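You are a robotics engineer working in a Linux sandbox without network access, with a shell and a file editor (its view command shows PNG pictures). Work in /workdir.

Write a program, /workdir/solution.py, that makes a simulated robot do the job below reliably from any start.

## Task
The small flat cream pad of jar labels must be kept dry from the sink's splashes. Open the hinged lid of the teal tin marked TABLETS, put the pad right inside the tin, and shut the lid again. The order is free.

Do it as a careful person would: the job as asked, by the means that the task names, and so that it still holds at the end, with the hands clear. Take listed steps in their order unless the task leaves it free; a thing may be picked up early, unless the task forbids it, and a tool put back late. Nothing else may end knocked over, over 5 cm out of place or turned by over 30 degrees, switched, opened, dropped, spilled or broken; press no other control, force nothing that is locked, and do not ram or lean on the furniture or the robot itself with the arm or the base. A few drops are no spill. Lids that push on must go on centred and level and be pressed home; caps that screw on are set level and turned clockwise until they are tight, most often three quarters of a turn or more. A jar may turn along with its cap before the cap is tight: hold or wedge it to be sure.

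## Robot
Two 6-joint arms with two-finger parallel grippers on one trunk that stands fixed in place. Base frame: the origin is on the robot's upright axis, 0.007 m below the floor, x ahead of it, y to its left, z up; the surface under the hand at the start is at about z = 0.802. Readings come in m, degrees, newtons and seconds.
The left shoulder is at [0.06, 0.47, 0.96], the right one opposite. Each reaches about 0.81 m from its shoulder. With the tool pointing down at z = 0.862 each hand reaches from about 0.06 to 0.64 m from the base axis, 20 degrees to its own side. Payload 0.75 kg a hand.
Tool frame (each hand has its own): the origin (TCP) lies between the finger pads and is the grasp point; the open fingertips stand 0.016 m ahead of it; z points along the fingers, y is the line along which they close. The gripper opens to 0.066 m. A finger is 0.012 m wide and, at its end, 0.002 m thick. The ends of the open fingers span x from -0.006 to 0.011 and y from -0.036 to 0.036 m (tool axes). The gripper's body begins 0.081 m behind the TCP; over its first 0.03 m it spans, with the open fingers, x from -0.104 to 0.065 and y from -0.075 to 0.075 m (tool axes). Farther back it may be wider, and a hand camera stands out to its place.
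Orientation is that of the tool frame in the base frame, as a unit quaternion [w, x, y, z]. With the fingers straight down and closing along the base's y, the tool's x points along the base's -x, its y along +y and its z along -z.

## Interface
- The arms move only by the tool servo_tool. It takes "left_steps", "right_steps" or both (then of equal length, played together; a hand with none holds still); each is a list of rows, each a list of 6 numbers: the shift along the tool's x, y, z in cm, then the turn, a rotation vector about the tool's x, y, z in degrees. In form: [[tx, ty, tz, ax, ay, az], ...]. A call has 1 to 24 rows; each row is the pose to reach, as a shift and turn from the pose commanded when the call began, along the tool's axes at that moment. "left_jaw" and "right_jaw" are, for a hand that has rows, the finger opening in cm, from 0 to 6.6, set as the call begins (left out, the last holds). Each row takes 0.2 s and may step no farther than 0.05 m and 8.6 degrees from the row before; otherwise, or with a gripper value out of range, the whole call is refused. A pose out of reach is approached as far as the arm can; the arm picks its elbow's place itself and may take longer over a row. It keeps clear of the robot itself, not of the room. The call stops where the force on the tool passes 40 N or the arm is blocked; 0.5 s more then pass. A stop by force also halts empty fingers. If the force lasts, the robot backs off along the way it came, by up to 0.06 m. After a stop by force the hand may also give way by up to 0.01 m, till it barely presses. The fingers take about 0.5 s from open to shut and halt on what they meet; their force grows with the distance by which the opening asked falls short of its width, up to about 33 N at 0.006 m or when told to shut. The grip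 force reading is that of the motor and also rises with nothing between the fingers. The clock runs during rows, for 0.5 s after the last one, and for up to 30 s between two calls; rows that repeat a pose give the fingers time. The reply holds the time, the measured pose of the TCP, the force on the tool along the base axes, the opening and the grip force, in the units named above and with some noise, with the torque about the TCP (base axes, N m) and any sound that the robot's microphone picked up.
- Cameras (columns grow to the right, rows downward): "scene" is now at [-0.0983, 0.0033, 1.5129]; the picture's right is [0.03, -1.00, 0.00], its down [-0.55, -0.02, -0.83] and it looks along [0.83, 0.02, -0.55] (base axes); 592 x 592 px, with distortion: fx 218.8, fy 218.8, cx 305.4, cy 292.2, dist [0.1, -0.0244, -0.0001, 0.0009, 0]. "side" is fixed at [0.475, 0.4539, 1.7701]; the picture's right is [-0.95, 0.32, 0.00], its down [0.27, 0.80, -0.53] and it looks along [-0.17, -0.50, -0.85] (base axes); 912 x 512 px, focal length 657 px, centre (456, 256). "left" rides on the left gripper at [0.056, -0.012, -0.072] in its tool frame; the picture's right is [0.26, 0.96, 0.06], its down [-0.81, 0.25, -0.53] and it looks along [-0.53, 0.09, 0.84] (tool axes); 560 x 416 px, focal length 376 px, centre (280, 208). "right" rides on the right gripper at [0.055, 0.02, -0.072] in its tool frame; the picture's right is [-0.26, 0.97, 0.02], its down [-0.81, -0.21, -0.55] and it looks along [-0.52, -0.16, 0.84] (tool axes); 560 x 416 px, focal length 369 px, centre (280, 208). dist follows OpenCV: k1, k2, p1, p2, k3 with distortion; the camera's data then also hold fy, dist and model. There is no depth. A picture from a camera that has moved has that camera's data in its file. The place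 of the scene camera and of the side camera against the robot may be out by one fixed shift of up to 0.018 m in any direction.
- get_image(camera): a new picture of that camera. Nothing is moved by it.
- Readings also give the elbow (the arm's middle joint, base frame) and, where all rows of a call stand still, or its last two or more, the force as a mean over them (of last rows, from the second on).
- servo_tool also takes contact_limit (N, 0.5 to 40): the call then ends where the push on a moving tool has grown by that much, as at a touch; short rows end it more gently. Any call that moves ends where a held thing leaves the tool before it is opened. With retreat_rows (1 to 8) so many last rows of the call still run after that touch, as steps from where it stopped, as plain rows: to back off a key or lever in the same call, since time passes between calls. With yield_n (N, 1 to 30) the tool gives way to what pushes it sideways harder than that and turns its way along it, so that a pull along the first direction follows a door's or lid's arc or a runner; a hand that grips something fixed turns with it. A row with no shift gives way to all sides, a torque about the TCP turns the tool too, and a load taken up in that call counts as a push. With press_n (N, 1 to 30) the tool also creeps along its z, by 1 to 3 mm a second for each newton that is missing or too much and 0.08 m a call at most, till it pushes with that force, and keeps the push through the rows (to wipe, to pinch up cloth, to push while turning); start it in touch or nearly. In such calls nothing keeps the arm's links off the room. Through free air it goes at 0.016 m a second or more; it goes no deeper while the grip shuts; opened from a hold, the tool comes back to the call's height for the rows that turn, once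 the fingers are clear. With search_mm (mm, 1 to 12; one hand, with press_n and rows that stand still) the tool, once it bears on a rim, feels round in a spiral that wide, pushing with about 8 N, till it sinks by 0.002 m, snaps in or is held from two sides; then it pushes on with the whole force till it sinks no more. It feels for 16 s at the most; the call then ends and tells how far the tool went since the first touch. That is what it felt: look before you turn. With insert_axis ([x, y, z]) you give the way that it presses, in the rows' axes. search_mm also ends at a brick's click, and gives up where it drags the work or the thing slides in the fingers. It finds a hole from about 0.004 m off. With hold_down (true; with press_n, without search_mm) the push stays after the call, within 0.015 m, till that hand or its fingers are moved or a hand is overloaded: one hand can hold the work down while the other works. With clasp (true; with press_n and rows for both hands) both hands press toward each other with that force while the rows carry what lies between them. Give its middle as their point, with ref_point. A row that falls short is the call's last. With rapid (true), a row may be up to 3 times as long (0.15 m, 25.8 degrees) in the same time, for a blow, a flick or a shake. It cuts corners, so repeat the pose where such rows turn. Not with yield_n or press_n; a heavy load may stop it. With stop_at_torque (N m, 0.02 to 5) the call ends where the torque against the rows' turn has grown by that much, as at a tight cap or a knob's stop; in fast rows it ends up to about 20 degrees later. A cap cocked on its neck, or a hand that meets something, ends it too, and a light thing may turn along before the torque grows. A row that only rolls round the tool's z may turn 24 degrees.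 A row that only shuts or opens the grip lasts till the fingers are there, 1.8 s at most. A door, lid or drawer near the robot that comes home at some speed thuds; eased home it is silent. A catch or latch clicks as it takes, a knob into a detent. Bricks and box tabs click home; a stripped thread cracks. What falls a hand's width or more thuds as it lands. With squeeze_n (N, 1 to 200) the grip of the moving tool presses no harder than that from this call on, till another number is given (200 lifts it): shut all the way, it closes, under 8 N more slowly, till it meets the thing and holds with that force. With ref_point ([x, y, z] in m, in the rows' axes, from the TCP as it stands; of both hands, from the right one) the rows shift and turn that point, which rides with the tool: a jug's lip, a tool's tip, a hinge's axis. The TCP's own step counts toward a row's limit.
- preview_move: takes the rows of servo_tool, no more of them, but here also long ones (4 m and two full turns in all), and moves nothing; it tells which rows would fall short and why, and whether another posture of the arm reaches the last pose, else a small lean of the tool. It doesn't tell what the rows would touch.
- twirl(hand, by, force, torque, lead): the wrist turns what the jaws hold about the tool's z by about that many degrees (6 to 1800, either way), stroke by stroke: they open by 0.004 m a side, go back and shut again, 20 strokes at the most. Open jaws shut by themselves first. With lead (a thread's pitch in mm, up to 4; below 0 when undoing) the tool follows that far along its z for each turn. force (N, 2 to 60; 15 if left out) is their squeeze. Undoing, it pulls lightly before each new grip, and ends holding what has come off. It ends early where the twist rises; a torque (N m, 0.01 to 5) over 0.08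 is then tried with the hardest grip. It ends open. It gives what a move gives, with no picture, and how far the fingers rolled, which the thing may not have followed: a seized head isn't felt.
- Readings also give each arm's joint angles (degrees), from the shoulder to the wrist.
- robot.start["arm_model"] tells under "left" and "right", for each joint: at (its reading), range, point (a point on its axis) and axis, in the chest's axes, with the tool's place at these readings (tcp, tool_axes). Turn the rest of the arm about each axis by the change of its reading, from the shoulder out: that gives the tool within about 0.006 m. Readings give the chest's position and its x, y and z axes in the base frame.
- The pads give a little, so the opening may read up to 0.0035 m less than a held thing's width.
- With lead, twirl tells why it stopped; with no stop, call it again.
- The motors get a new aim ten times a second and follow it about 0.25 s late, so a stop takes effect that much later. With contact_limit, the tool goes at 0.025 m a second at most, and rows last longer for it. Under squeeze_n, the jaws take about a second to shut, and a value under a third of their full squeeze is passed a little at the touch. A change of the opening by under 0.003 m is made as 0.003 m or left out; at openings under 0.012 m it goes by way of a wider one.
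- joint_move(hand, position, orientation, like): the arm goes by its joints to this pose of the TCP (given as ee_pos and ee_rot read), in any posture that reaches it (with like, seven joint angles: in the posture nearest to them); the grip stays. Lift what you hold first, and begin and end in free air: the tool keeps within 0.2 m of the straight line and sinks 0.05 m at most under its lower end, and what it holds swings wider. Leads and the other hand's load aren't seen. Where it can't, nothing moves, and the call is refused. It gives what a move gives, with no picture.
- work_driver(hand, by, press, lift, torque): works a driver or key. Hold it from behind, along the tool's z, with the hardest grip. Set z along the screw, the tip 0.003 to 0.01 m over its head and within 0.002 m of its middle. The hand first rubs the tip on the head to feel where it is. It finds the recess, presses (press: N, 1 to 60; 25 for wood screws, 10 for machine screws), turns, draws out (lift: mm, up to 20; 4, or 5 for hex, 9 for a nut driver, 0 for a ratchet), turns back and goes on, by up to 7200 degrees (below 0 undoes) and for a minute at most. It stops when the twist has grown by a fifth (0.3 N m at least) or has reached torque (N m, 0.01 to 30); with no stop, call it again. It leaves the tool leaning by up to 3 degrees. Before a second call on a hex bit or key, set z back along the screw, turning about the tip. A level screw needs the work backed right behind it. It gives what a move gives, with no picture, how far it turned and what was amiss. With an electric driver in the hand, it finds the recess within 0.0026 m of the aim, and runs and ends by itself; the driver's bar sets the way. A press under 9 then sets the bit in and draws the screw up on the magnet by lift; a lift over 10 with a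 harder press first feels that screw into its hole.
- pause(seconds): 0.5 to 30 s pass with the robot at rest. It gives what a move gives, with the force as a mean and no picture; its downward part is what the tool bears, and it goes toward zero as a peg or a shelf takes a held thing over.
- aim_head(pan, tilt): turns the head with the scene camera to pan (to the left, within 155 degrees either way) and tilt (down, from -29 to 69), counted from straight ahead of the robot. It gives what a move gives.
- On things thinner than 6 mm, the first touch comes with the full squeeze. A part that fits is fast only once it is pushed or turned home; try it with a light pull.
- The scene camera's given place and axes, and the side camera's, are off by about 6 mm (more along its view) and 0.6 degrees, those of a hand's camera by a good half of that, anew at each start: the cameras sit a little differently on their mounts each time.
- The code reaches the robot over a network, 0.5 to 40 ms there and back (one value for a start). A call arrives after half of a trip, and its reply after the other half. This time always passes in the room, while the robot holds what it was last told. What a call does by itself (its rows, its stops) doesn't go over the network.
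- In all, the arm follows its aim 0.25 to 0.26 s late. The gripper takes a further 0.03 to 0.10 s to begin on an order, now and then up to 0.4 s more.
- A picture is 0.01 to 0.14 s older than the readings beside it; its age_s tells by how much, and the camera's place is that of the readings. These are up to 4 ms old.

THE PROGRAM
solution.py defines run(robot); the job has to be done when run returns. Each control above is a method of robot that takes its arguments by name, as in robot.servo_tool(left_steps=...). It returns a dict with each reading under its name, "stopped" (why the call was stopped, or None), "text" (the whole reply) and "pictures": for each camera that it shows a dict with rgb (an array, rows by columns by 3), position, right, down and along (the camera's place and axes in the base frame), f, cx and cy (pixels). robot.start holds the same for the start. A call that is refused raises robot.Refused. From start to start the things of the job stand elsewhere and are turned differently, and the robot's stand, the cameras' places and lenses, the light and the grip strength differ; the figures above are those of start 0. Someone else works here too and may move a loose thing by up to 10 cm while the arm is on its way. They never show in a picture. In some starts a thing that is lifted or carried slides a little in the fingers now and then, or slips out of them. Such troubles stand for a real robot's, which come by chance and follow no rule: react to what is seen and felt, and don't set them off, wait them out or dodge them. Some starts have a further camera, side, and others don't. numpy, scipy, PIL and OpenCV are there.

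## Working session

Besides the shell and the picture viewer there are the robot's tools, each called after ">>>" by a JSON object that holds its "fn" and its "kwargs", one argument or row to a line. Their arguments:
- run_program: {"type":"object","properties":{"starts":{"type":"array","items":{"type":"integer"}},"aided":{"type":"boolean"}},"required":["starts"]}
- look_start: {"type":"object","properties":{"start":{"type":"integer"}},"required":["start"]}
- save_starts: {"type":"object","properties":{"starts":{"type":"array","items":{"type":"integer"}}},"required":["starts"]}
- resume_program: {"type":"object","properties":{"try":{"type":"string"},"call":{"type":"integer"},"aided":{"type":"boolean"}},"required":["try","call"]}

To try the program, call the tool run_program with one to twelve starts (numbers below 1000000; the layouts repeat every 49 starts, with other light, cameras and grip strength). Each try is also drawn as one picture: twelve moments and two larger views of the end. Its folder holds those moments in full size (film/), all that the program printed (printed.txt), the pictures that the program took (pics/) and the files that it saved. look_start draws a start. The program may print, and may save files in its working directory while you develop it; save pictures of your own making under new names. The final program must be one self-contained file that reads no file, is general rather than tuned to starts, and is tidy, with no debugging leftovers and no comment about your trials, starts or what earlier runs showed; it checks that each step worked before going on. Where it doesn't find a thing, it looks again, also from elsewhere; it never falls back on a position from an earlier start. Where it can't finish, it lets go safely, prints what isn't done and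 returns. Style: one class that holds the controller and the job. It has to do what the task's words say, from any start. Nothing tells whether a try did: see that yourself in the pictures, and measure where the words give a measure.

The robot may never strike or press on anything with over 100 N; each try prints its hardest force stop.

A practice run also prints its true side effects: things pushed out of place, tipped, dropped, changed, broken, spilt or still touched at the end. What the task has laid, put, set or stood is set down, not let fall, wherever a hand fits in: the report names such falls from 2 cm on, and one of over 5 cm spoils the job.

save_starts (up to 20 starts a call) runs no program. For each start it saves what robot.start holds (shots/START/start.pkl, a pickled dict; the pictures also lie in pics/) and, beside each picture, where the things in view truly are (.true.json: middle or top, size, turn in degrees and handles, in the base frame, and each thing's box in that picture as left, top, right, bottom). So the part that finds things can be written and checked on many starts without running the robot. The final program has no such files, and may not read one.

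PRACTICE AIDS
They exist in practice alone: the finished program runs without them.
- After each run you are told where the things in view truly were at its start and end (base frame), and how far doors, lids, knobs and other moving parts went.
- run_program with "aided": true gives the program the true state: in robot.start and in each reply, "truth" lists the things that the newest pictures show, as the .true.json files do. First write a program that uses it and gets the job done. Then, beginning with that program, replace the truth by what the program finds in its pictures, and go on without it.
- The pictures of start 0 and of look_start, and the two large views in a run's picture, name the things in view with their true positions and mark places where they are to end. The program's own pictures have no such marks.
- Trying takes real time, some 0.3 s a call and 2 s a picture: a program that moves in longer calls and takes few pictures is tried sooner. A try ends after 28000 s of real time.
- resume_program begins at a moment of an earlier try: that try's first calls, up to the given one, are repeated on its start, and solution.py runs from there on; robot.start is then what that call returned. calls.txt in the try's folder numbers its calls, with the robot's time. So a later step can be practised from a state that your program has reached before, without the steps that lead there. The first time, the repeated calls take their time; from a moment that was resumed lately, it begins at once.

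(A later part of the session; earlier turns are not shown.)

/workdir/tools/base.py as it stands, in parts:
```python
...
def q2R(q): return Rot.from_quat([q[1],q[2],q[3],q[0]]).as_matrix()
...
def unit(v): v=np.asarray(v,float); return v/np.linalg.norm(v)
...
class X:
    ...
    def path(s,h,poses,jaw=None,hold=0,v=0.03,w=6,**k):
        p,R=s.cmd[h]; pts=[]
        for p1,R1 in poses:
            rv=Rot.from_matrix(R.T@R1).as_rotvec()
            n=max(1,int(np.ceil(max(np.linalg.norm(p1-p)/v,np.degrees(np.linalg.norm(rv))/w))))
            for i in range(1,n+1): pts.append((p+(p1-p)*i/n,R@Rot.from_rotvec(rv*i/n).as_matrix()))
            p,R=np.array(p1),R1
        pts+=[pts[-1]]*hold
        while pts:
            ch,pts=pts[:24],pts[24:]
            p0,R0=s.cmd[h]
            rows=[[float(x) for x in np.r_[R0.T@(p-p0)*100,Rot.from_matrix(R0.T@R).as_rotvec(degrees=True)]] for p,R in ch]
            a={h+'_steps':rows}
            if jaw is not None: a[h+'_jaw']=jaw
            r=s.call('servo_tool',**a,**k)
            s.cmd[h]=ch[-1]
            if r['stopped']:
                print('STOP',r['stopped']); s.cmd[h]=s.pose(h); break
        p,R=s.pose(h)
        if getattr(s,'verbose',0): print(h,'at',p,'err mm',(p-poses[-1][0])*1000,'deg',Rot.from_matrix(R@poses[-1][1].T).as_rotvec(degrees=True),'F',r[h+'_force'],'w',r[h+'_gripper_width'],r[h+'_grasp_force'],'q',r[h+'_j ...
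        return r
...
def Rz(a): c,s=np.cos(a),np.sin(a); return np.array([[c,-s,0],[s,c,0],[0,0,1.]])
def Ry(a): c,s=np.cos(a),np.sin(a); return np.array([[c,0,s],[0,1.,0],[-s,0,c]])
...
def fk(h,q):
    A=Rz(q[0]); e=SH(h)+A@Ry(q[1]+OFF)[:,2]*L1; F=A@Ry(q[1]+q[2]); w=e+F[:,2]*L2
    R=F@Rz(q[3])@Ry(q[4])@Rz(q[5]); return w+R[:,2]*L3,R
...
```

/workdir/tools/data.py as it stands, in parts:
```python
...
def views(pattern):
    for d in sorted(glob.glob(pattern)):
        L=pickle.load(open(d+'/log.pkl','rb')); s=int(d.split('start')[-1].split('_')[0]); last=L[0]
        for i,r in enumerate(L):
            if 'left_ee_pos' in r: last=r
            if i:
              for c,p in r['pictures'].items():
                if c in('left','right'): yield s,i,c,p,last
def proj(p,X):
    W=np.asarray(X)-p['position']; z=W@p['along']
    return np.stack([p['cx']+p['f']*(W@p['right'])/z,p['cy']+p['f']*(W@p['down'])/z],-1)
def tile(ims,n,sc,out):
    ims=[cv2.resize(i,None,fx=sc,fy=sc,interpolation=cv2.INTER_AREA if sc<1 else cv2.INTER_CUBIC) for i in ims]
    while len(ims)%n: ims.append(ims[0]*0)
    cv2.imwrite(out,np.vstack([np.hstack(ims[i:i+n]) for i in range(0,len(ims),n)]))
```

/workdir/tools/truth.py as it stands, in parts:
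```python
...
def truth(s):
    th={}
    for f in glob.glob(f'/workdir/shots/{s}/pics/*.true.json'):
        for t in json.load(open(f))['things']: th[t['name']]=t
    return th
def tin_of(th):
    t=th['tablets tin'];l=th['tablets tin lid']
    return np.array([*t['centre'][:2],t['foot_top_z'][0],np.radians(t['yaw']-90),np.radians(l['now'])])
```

View /workdir/v/a.png

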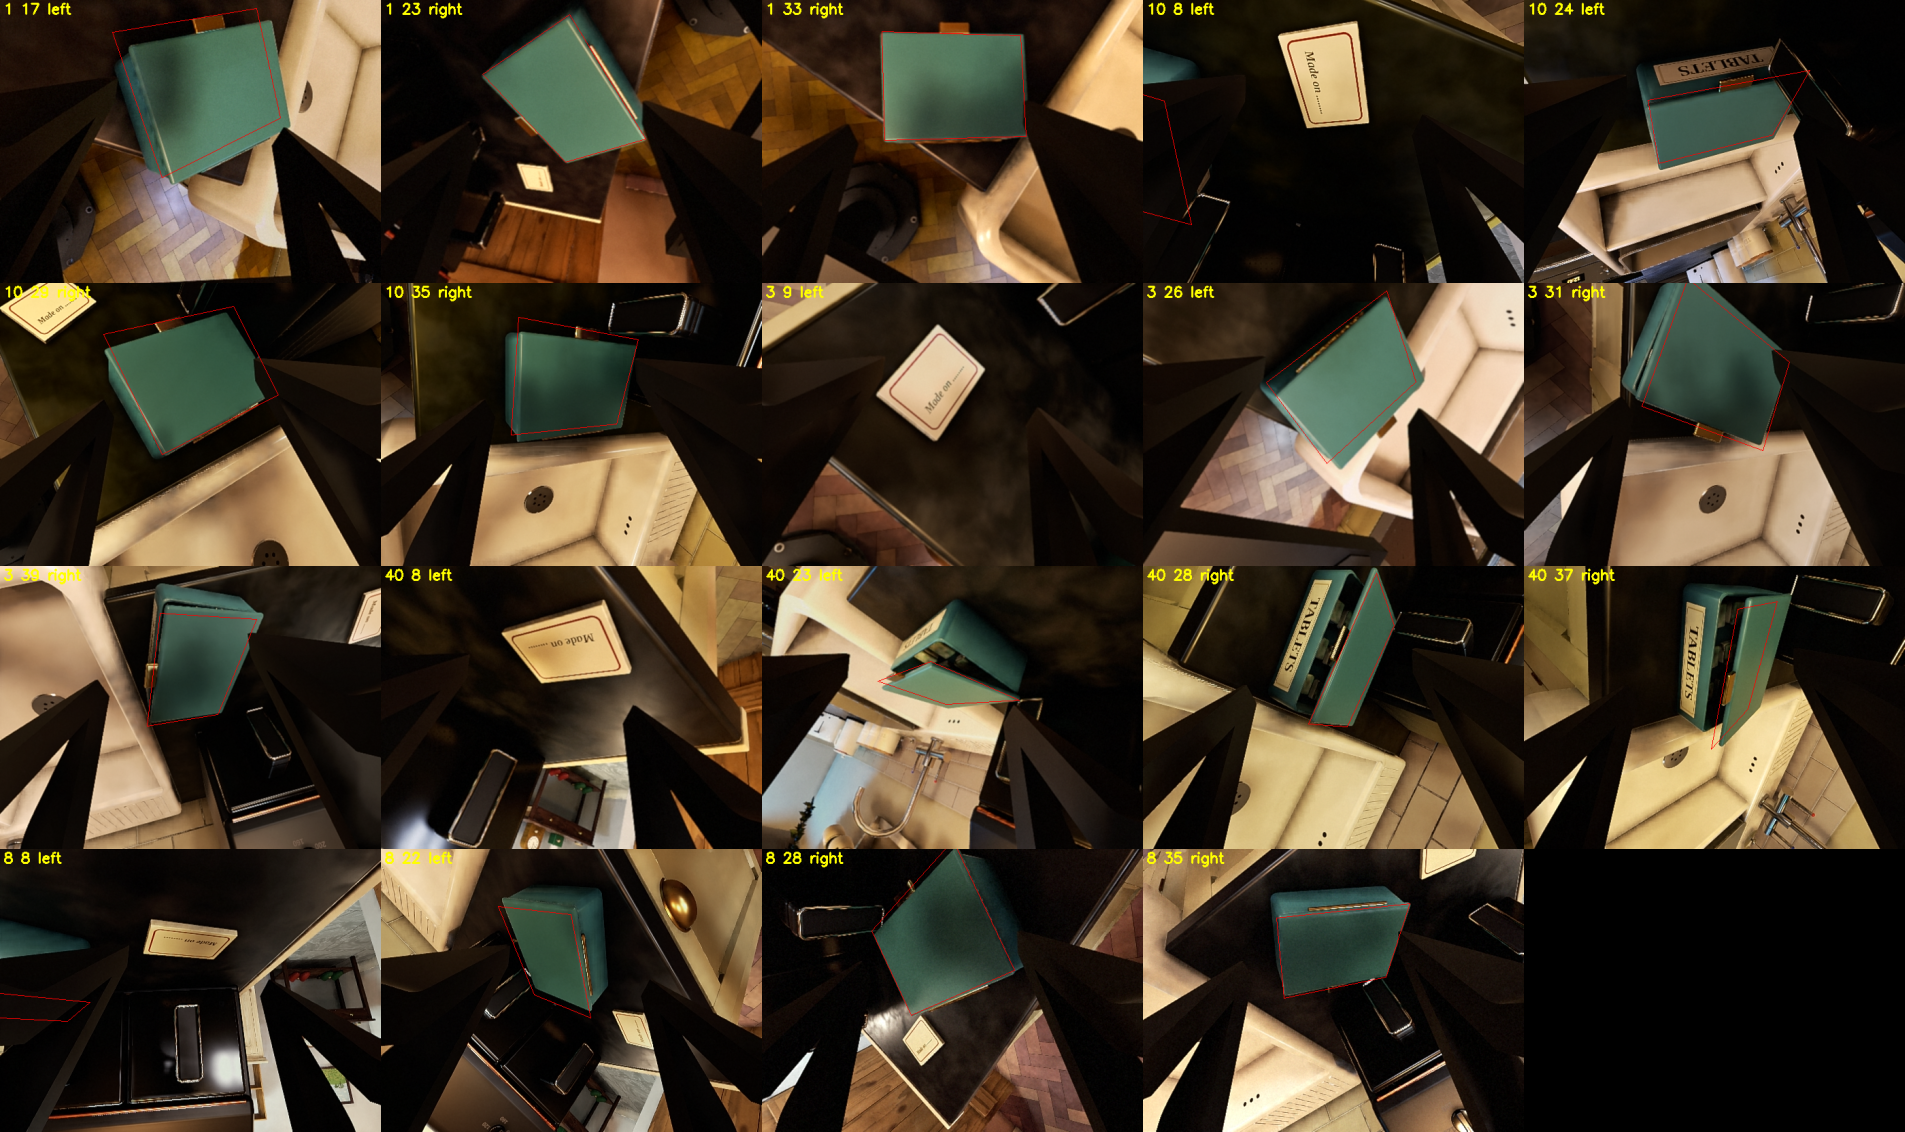

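```bash
cd /workdir; cat > tools/vis.py <<'E'
def rounded(x0,x1,y0,y1,r,z,n=4):
    P=[]
    for cx,cy,a0 in ((x1-r,y1-r,0),(x0+r,y1-r,90),(x0+r,y0+r,180),(x1-r,y0+r,270)):
        for a in np.radians(a0+np.linspace(0,90,n)): P.append([cx+r*np.cos(a),cy+r*np.sin(a),z])
    return np.array(P)
DIM=dict(bx0=-.055,bx1=.055,by=.075,br=.01,bb=0.002,lx0=.001,lx1=.114,ly=.076,lz0=0.,lz1=.005,lr=.0015,tx=.126,ty=.015,tz0=.001,tz1=.005)
def tin_parts(a,D=DIM):
    b=D['bb']
    body=np.vstack([rounded(D['bx0']+b,D['bx1']-b,-D['by']+b,D['by']-b,D['br']-b,0),rounded(D['bx0'],D['bx1'],-D['by'],D['by'],D['br'],b),rounded(D['bx0'],D['bx1'],-D['by'],D['by'],D['br'],.05)])
    r=D['lr']; e=r*.6
    lid=np.vstack([rounded(D['lx0']+k,D['lx1']-k,-D['ly']+k,D['ly']-k,.002,z,2) for k,z in((e,D['lz0']),(0,D['lz0']+e),(0,D['lz1']-e),(e,D['lz1']))])
    tab=np.array([[x,y,z] for x in(.112,D['tx']) for y in(-D['ty'],D['ty']) for z in(D['tz0'],D['tz1'])])
    f=lambda X:X@Ry(-a).T+[-.057,0,.051]
    return [body,f(lid),f(tab)]
def pad_parts(a,D=None): return [np.array([[x,y,z] for x in(-.04,.04) for y in(-.0275,.0275) for z in(0,.006)])]
def finger(w,sg,m=0):
    return np.array([[0.003+sx*(hw+m),sg*(w/2+y),z] for z,hw,y0,y1 in((.016+m,.005,-m,.002+m),(-.04,.024,.004-m,.026+m),(-.066,.031,.006-m,.029+m)) for sx in(-1,1) for y in(y0,y1)])
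def finger_mask(p,r,h,m=0.004):
    M=np.zeros(p['rgb'].shape[:2],'u1'); R=q2R(r[h+'_ee_rot'])
    for sg in(-1,1):
        X=finger(r[h+'_gripper_width'],sg,m)@R.T+r[h+'_ee_pos']
        cv2.fillConvexPoly(M,cv2.convexHull(proj(p,X).clip(-3000,3000).astype('i4')),1)
    return M
def teal(rgb):
    f=cv2.GaussianBlur(rgb.astype('f4'),(0,0),0.7); r,g,b=f[...,0],f[...,1],f[...,2]
    return (0.6*g+0.4*b-r)/(0.6*g+0.4*b+r+25)
def samp(I,U):
    s=U.shape[:-1]; V=U.reshape(s[0],-1,2).astype('f4')
    return cv2.remap(I,V[...,0],V[...,1],cv2.INTER_LINEAR,borderMode=cv2.BORDER_REPLICATE).reshape(s+I.shape[2:])
def place(th,X): return X@(Rot.from_rotvec([th[5],th[6],0]).as_matrix()@Rz(th[3])).T+th[:3]
def outline(p,parts,mask,step=4,skip=()):
    U=[proj(p,X) for X in parts]; H=[cv2.convexHull(u.astype('f4'),returnPoints=False).ravel() for u in U]
    out=[]; off=np.cumsum([0]+[len(u) for u in U]); hh,ww=mask.shape
    for k,(u,h) in enumerate(zip(U,H)):
        if k in skip: continue
        dep=(parts[k]-p['position'])@p['along']
        for a,b in zip(h,np.roll(h,-1)):
            d=u[b]-u[a]; l=np.hypot(*d); n=min(int(l/step),200)
            if n<1: continue
            nr=np.array([d[1],-d[0]])/l
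            for s in (np.arange(n)+.5)/n:
                q=u[a]+s*d
                if not(3<q[0]<ww-4 and 3<q[1]<hh-4) or mask[int(q[1]),int(q[0])]: continue
                if any(j!=k and cv2.pointPolygonTest(U[j][H[j]].astype('f4'),tuple(map(float,q+nr*2)),True)>-1.5 for j in range(len(U))): continue
                t=s*dep[a]/(s*dep[a]+(1-s)*dep[b])
                out.append((off[k]+a,off[k]+b,t,*nr,k,*q))
    return np.array(out).reshape(-1,8)
def edges(I,C,o,rng,kind):
    n=o[:,3:5]; q=o[:,6:8]; s=np.arange(-rng-3,rng+3.01,.5); tg=n[:,::-1]*[1,-1]
    U=q[:,None,None]+s[None,:,None,None]*n[:,None,None]+np.array([-1,0,1])[None,None,:,None]*tg[:,None,None]
    c=samp(C,U).mean(2); v=samp(I,U).mean(2)
    g=np.linalg.norm(c[:,8:-4]-c[:,4:-8],axis=-1)
    d=v[:,:-12]-v[:,12:]
    sc=g*np.clip(d/.1,0,1) if kind=='tin' else g*np.clip(d/40,0,1)
    i=sc[:,1:-1].argmax(1)+1; j=np.arange(len(i)); a,b,e=g[j,i-1],g[j,i],g[j,i+1]
    sub=np.clip(.5*(a-e)/np.minimum(a-2*b+e,-1e-6),-1,1)
    return q+(s[6:-6][i]+.5*sub)[:,None]*n,np.clip(sc[j,i]/25,0,1)*(sc[j,i]>4)
def fit(p,th0,kind,mask,sig,rngs=(30,20,12,7,4,3,3),D=DIM):
    C=p['rgb'].astype('f4'); I=teal(p['rgb']) if kind=='tin' else C.mean(2)
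    mk=tin_parts if kind=='tin' else pad_parts; th=np.array(th0,float)
    for rng in rngs:
        o=outline(p,[place(th,X) for X in mk(th[4],D)],mask,skip=(2,))
        if len(o)<10: return None
        Q,w=edges(I,C,o,rng,kind); a,b=o[:,0].astype(int),o[:,1].astype(int)
        def res(t,D=D):
            X=place(t,np.vstack(mk(t[4],D))); return ((proj(p,X[a]+o[:,2:3]*(X[b]-X[a]))-Q)*o[:,3:5]).sum(1)
        for it in range(4):
            r=res(th); J=np.stack([(res(th+e*1e-5)-r)/1e-5 for e in np.eye(7)],1)
            k=max(.7,rng/4); W=w/(1+(r/k)**2)/k**2*.15
            A=J.T@(W[:,None]*J)+np.diag(1/sig**2)
            th=th-np.linalg.solve(A,J.T@(W*r)+(th-th0)/sig**2)
    return dict(th=th,cov=np.linalg.inv(A),o=o,Q=Q,w=w,r=res(th),res=res)
def draw(p,f,kind):
    im=p['rgb'][:,:,::-1].copy(); im=(255*(im/255.)**.7).astype('u1')
    for X in (tin_parts if kind=='tin' else pad_parts)(f['th'][4]):
        cv2.polylines(im,[cv2.convexHull((proj(p,place(f['th'],X))*16).astype('i4'))],True,(0,0,255),1,cv2.LINE_AA,4)
    for q,w,r in zip(f['Q'],f['w'],f['r']):
        if w>0: cv2.circle(im,tuple(q.round().astype(int)),1,(0,255,0) if abs(r)<1 else (255,0,255),-1)
    return im
E
cat > /tmp/a.py <<'E'
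for f in('base','truth','data','vis'): exec(open(f'tools/{f}.py').read())
np.set_printoptions(formatter={'float':'{:5.1f}'.format})
ims=[];F=[]
for k,(s,i,c,p,r) in enumerate(views('runs/006_*')):
    th=truth(s);t=np.r_[tin_of(th),0,0]; kind='tin'
    if k%13<3:
        kind='pad';q=th['pad of jar labels']; t=np.r_[q['centre'][:2],t[2],np.radians(q['yaw']),0,0,0]
    M=finger_mask(p,r,c)
    f=fit(p,t,kind,M,np.array([.02,.02,.02,.1,.002,.1,.1]))
    if f is None: continue
    sc=[1e3]*3+[57.3]*4
    if s in(1,3): print(s,i,c[0],kind,(f['th']-t)*sc,np.sqrt(np.diag(f['cov']))*sc,len(f['r']),round(np.mean((abs(f['r'])<1)&(f['w']>0)),2))
    F.append((s,i,c,kind,t,f['th'],f['cov'],r,{a:b for a,b in p.items() if a!='rgb'}))
    if k%13 in(4,9): im=draw(p,f,kind); im[M>0]+=20; ims.append(im)
tile(ims[:6],3,1.15,'v/a.png'); pickle.dump(F,open('/tmp/F.pkl','wb'))
E
time python3 /tmp/a.py
```

```text
1 12 l pad [  6.9  -3.8  -0.9  -0.9   0.0  -3.3  -3.0] [  2.0   2.3   3.5   0.8   0.1   1.2   1.5] 70 0.91
1 15 l tin [  2.6 -11.7   7.0   0.2   0.0  -1.0  -1.7] [  0.5   0.6   0.5   0.3   0.1   0.4   0.4] 143 0.87
1 17 l tin [ -6.7 -12.8   6.9  -1.2  -0.0  -0.6  -1.3] [  0.4   0.5   0.5   0.2   0.1   0.6   0.5] 143 0.85
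1 21 r tin [ -3.2  -0.1  10.0   0.1  -0.0  -0.8  -1.4] [  1.3   0.8   1.2   0.3   0.1   1.1   1.5] 142 0.66
1 23 r tin [ -0.5  -2.7   5.6   2.7  -0.0  -0.1   2.8] [  0.4   0.8   0.8   0.7   0.1   0.7   1.0] 131 0.65
1 25 r tin [ -1.5  30.8 -19.4   1.1  -0.0  -0.5   0.2] [  0.3   0.7   0.6   0.5   0.1   0.6   0.7] 130 0.81
1 29 r tin [ -0.5   0.1   8.3   0.4  -0.0  -1.4  -2.8] [  0.4   0.2   0.5   0.4   0.1   0.7   0.9] 131 0.86
1 33 r tin [ -1.5  -2.0   7.5   0.2  -0.0  -0.6  -2.0] [  0.5   0.4   0.7   0.3   0.1   0.7   0.7] 142 0.8
3 11 l tin [ 11.0   5.5   9.2   2.5   0.0   0.6   4.0] [ 10.3  14.0   7.0   3.6   0.1   4.3   2.4] 43 0.51
3 22 l tin [ -5.0  -8.9   5.1   4.4   0.0  -4.1   2.7] [  0.4   0.9   0.6   0.3   0.1   1.0   0.6] 136 0.78
3 26 l tin [ -3.1  -9.1   8.3   4.3   0.0  -2.8   1.8] [  0.3   0.8   0.5   0.8   0.1   0.9   0.9] 148 0.7
3 29 r tin [ -7.9   3.2   5.9   0.1   0.0   1.9   0.7] [  1.5   1.1   1.1   1.1   0.1   0.6   0.8] 108 0.64
3 31 r tin [ -7.1   8.5   5.6   0.1   0.0   1.4   1.0] [  0.6   0.6   0.7   0.3   0.1   0.6   1.0] 116 0.82
3 34 r tin [  0.9   2.2   9.3  -0.4   0.0   1.8  -0.0] [  1.0   1.3   0.9   1.2   0.1   0.7   0.7] 114 0.54
3 37 r tin [ -9.7   9.1   3.1   0.5   0.0   1.4   1.3] [  0.7   0.6   0.7   0.3   0.1   0.5   0.6] 126 0.83
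3 39 r tin [ -6.8   8.8   4.7  -0.6   0.0   0.8   0.4] [  0.7   0.6   1.0   0.6   0.1   1.1   0.9] 120 0.6
real	0m6.227s
user	0m6.036s
sys	0m0.104s
```

View /workdir/v/a.png

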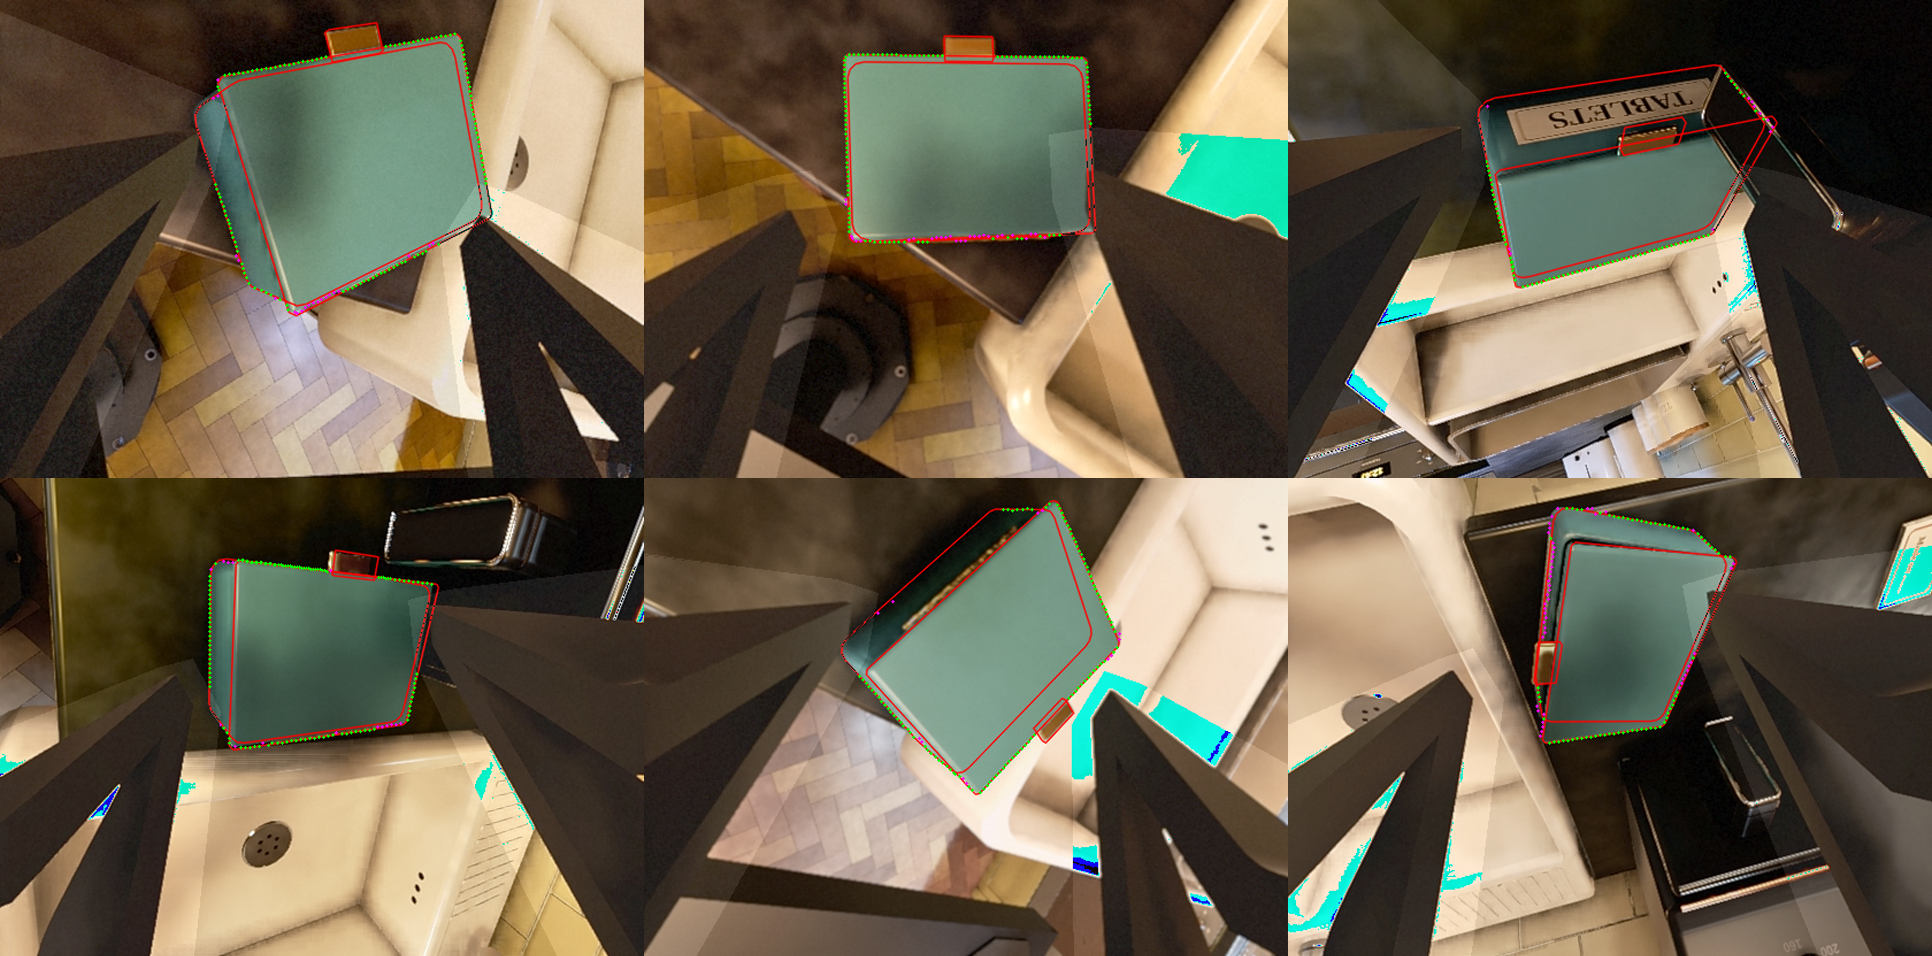

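```bash
cd /workdir; cat > /tmp/a.py <<'E'
for f in('base','truth','data','vis'): exec(open(f'tools/{f}.py').read())
np.set_printoptions(formatter={'float':'{:5.1f}'.format})
V=list(views('runs/006_*'))+list(views('runs/005_*'))
keys=['bx0','bx1','by','br','lx0','lx1','ly','lz0','lz1']
D=dict(DIM); TH={}
sig=np.array([.02,.02,.02,.1,.002,.1,.1])
for it in range(3):
  A=np.zeros((len(keys),)*2);g=np.zeros(len(keys));F=[];rr=[]
  for k,(s,i,c,p,r) in enumerate(V):
    th=truth(s);M=finger_mask(p,r,c)
    for kind in('tin','pad'):
      t=np.r_[tin_of(th),0,0]
      if kind=='pad':
        if it<2: continue
        q=th['pad of jar labels']; t=np.r_[q['centre'][:2],t[2],np.radians(q['yaw']),0,0,0]
      f=fit(p,t,kind,M,sig,D=D)
      if f is None: continue
      good=(abs(f['r'])<1)&(f['w']>0)
      if good.sum()<50 or good.mean()<.6: continue
      F.append((s,i,c,kind,t,f['th'],f['cov'],r,{a:b for a,b in p.items() if a!='rgb'}))
      if kind=='pad': continue
      r0=f['r'];W=f['w']/(1+(r0/.7)**2)/.49*.15; rr+=list(r0[f['w']>0])
      J=np.stack([(f['res'](f['th']+e*1e-5)-r0)/1e-5 for e in np.eye(7)],1)
      K=np.stack([(f['res'](f['th'],{**D,n:D[n]+1e-5})-r0)/1e-5 for n in keys],1)
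      B=J.T@(W[:,None]*K); A+=K.T@(W[:,None]*K)-B.T@f['cov']@B; g+=K.T@(W*r0)
  P=np.diag([1/.002**2]*len(keys)); P[2,2]=1e10
  d=-np.linalg.solve(A+P,g+P@np.array([D[n]-DIM[n] for n in keys]))
  for n,e in zip(keys,d): D[n]+=e
  print(len(F),np.median(np.abs(rr)),{n:round(float(D[n])*1000,1) for n in keys})
pickle.dump(F,open('/tmp/F.pkl','wb'))
E
time python3 /tmp/a.py
cat > /tmp/b.py <<'E'
for f in('base','truth','data','vis'): exec(open(f'tools/{f}.py').read())
from scipy.optimize import least_squares
np.set_printoptions(formatter={'float':'{:5.1f}'.format})
F=pickle.load(open('/tmp/F.pkl','rb'))
def meas(r,h): return np.radians(np.array(r[h+'_joint angles'])[[0,1,3,4,5,6]]*([-1,1,1,-1,1,-1] if h=='left' else 1))
for s,i,c,kind,t,th,cov,r,p in F:
    sd=np.sqrt(np.diag(cov))
    if kind!='tin' or sd[:3].max()>.0013 or sd[5:].max()>.02 or s not in (1,3,8,10,40): continue
    # true tool pose = E^-1 * read
    Ra=Rot.from_rotvec([th[5],th[6],0]).as_matrix()@Rz(th[3]); Rt=Rz(t[3]); E=Rt@Ra.T
    p0=np.array(r[c+'_ee_pos']);R0=q2R(r[c+'_ee_rot']); pt=E@(p0-th[:3])+t[:3]
    q=meas(r,c); pf,Rf=fk(c,q)
    J=np.stack([np.r_[(fk(c,q+e*1e-5)[0]-pf),Rot.from_matrix(fk(c,q+e*1e-5)[1]@Rf.T).as_rotvec()]/1e-5 for e in np.eye(6)],1)
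    e=np.r_[pt-p0,Rot.from_matrix(E).as_rotvec()]
    print(s,i,c[0],'q',np.degrees(q).round().astype(int),'dp',e[:3]*1e3,'drot',np.degrees(e[3:]),'tool',np.degrees(R0.T@e[3:]),'dq',np.degrees(np.linalg.solve(J,e)))
E
python3 /tmp/b.py
```

```text
83 0.17527059321659594 {'bx0': -57.0, 'bx1': 55.9, 'by': 75.0, 'br': 10.4, 'lx0': 0.7, 'lx1': 114.4, 'ly': 74.4, 'lz0': -1.6, 'lz1': 5.5}
82 0.22121960484485859 {'bx0': -57.4, 'bx1': 59.2, 'by': 75.0, 'br': 13.3, 'lx0': 0.7, 'lx1': 113.7, 'ly': 70.7, 'lz0': -8.2, 'lz1': 7.2}
109 0.2182365057996971 {'bx0': -57.7, 'bx1': 58.9, 'by': 75.0, 'br': 12.6, 'lx0': 0.4, 'lx1': 114.6, 'ly': 69.2, 'lz0': -6.3, 'lz1': 7.5}
1 7 l q [-68  27  51  36  77  99] dp [ 11.6 -10.7   2.1] drot [  6.1   2.8   2.5] tool [  6.8  -1.4   1.8] dq [  0.5  11.0 -20.4  -1.8  14.2   8.0]
1 9 l q [-68  26  61  36  69  83] dp [ 10.6  -0.8   2.3] drot [  4.6   2.9   2.4] tool [  5.9  -0.4   0.8] dq [  1.0   5.8 -11.6  -2.9   9.9   5.8]
1 15 l q [-50  21  63  -8  76  14] dp [  1.9   7.3   2.3] drot [  2.2   2.2   0.1] tool [  0.8   2.9  -0.6] dq [  0.9   1.5  -3.4  -0.3   5.1   0.0]
1 17 l q [-64  16  78  35  52  97] dp [ 14.1  -0.8   6.3] drot [  4.9   3.8   2.0] tool [  5.7  -3.0   0.7] dq [  1.5   4.7 -10.8  -6.5  10.2   8.5]
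1 23 r q [ 40  12  67  -1  87 -58] dp [  5.2 -12.2   1.7] drot [  0.6   1.0  -0.1] tool [ -0.8  -0.7   0.4] dq [ -2.2  -0.5   0.3   1.6   0.5  -1.9]
1 25 r q [  35   -9  114   24   27 -159] dp [-15.0 -27.3  22.6] drot [ -1.7  -3.4  -2.2] tool [ -1.7   3.7  -1.4] dq [ -0.2  -7.1   3.6  -9.2   0.5   7.4]
1 29 r q [ 61   3  92 -21  53 134] dp [ 12.7 -22.5  -2.2] drot [  7.5   5.1   1.1] tool [  1.3   7.7   4.7] dq [ -7.1  -4.9   6.5  12.1  -8.4  -7.7]
1 33 r q [  62    6   80  -30   63 -154] dp [ 12.3  -1.9   1.6] drot [  0.1   3.0  -0.1] tool [  1.8  -2.3   0.9] dq [ -2.7   1.6  -3.6   4.8   1.7  -4.2]
10 19 l q [-73  29  52  48  76 148] dp [ 20.3   2.3  14.3] drot [ -0.1   2.9  -0.1] tool [ -2.0  -2.1  -0.4] dq [  3.0   2.4  -8.3  -4.9   2.4   6.9]
10 22 l q [-70  32  43  27  94 -41] dp [  6.6   1.9  13.3] drot [  0.4   0.9   0.4] tool [ -0.1   1.0  -0.2] dq [  1.0   2.4  -7.1  -0.6   4.6   2.8]
10 27 r q [ 61  24  59 -16  76  85] dp [  2.4   4.6  11.1] drot [  4.0   3.9  -2.1] tool [ -1.2   4.0   4.3] dq [ -1.7   1.0  -4.3   5.1   1.9   0.6]
10 29 r q [ 49   4 100   5  24 133] dp [  6.2   4.4  14.2] drot [  0.6   3.6  -1.6] tool [  1.7  -0.9   3.5] dq [ -0.6   1.2  -5.3   1.6   6.0   1.8]
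3 26 l q [-53  11  78  15  51  92] dp [  3.5  -5.4  -6.6] drot [  3.5  -2.1  -4.1] tool [  0.4   0.1   5.8] dq [ -0.1   1.5  -0.9   0.3  -0.2   5.3]
3 31 r q [ 53   6  85  -4  51 112] dp [  5.5 -15.2  -5.0] drot [  2.6  -0.6   0.8] tool [ -1.8   2.1   0.1] dq [ -2.7  -3.0   5.9   3.5  -5.5  -4.1]
3 37 r q [ 62   3  91 -19  49 126] dp [ 12.0 -17.9   2.3] drot [  2.6   1.5   1.3] tool [ -0.2   3.1   1.0] dq [ -4.4  -2.9   3.5   6.3  -4.0  -6.3]
40 12 l q [ -70   25   69   47   53 -162] dp [-13.5  -0.6 -18.1] drot [  2.8  -6.7  -0.9] tool [  5.2  -1.7   4.8] dq [ -3.1  -0.6   7.2  11.9  -2.2  -8.0]
40 15 l q [-57  17  73  14  57  10] dp [ -9.3   1.7   1.5] drot [  2.8  -3.7  -1.4] tool [ -3.1   0.5   3.7] dq [ -2.3  -1.4   2.3   5.3  -0.4  -1.3]
40 17 l q [-50   9  84   5  51  37] dp [ -9.0  -0.4  10.6] drot [  4.0  -2.3  -1.1] tool [ -1.2   2.8   3.6] dq [ -2.4  -0.4  -2.0   5.1   4.1  -1.4]
40 20 l q [ -53   11   81    8   36 -158] dp [-39.3  -7.0 -13.9] drot [  4.0 -10.6  -1.3] tool [  6.7   0.7   9.2] dq [ -7.6  -4.8  11.6  21.7  -8.8 -13.5]
40 26 r q [ 38 -10 111  27  33  51] dp [-10.8  -2.2 -11.3] drot [  2.4  -4.0  -0.9] tool [ -4.0  -2.3  -1.0] dq [  1.6  -3.1   7.5   2.7  -9.2  -3.3]
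40 28 r q [ 49  -8 109  -2  32  83] dp [-10.9   5.4 -15.8] drot [  0.2  -3.7  -3.0] tool [ -2.0  -4.4   0.1] dq [  4.7  -0.9   5.4 -14.7  -6.8  16.0]
40 33 r q [  65   18   80  -53   61 -156] dp [-44.1 -19.4 -34.9] drot [  1.7 -12.2  -1.1] tool [-10.2   6.9   1.1] dq [  7.0  -7.7  24.9 -23.1  -7.1  28.5]
40 37 r q [ 70  16  82 -46  61 147] dp [ -5.8 -10.1 -15.8] drot [  0.6  -0.9  -0.7] tool [ -0.9  -0.5   0.8] dq [  0.6  -1.8   6.2  -3.0  -2.6   5.5]
8 15 l q [-67  18  78  50  58  68] dp [-10.4   9.3 -21.3] drot [ -3.8  -7.3   1.8] tool [ -5.1   6.2  -2.7] dq [ -2.6  -3.6  13.7  14.6  -7.0 -18.5]
8 18 l q [-68  18  74  26  61 -56] dp [ -3.3   3.5 -11.6] drot [ -1.7  -3.6   1.0] tool [ -0.1  -4.0  -0.7] dq [ -1.4  -2.3   7.2   5.7  -6.0  -6.4]
8 20 l q [-72  35  45  37  85 -22] dp [ -5.6   7.3 -11.2] drot [ -2.7  -4.2   1.6] tool [ -2.4  -3.7  -2.8] dq [ -1.4  -6.4  15.2   4.5  -8.8  -9.6]
8 22 l q [ -71   35   42   28   77 -102] dp [ -1.9  12.6   2.0] drot [ -3.0  -1.4   0.3] tool [  2.9  -0.2  -1.6] dq [  0.1  -7.7  14.1   1.4  -8.5  -4.8]
8 28 r q [ 58  12  81 -42  69 -49] dp [  5.1   4.0   7.4] drot [ -3.0   1.8  -0.4] tool [ -2.6   1.4  -1.9] dq [ -0.2   3.0  -6.3   1.6   5.2  -4.7]
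8 31 r q [ 59  -9 115 -33  26 130] dp [ -4.6   9.1  -1.5] drot [ -3.1  -1.5  -1.0] tool [  1.0  -2.7  -2.1] dq [  3.3   1.8  -2.1  -7.6   4.5   6.6]
8 33 r q [ 65   8  87 -31  55 125] dp [ -4.5   7.9 -10.6] drot [ -3.7  -2.9  -0.6] tool [  0.0  -3.9  -2.6] dq [  2.8   2.4  -0.7  -5.9   2.3   3.6]
real	0m40.456s
user	0m40.360s
sys	0m0.142s
```

```bash
cd /workdir; cat > /tmp/a.py <<'E'
for f in('base','truth','data','vis'): exec(open(f'tools/{f}.py').read())
V=list(views('runs/005_*'))
D=dict(DIM,lx0=0,lx1=.114,ly=.077,lz0=0,lz1=.006)
ims=[]
for s,i,c,p,r in V:
    if (s,c)==(7,'right') and len(ims)<0: pass
    th=truth(s);t=np.r_[tin_of(th),0,0]
    u=proj(p,place(t,np.array([[.05,.07,.03],[.05,-.07,.03],[.063,0,.054],[-.05,.07,.03],[-.05,-.07,.03]])))
    M=finger_mask(p,r,c,0)
    for k,q in enumerate(u):
        X=place(t,np.array([[.05,.07,.03],[.05,-.07,.03],[.063,0,.054],[-.05,.07,.03],[-.05,-.07,.03]]))[k]
        d=np.linalg.norm(X-p['position']); n=(X-t[:3]);n[2]=0
        if 80<q[0]<480 and 50<q[1]<250 and not M[int(q[1]),int(q[0])] and unit(n)@unit(p['position']-X)>.1:
            a,b=int(q[0]),max(int(q[1]),70); ims.append((d,(255*(p['rgb'][b-70:b+70,a-80:a+80,::-1]/255.)**.6).astype('u1')))
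ims.sort(key=lambda a:a[0]); print(len(ims),[round(a[0],2) for a in ims[:8]])
tile([a[1] for a in ims[:8]],4,3,'v/a.png')
E
python3 /tmp/a.py
```

```text
5 [np.float64(0.15), np.float64(0.16), np.float64(0.17), np.float64(0.19), np.float64(0.26)]
```

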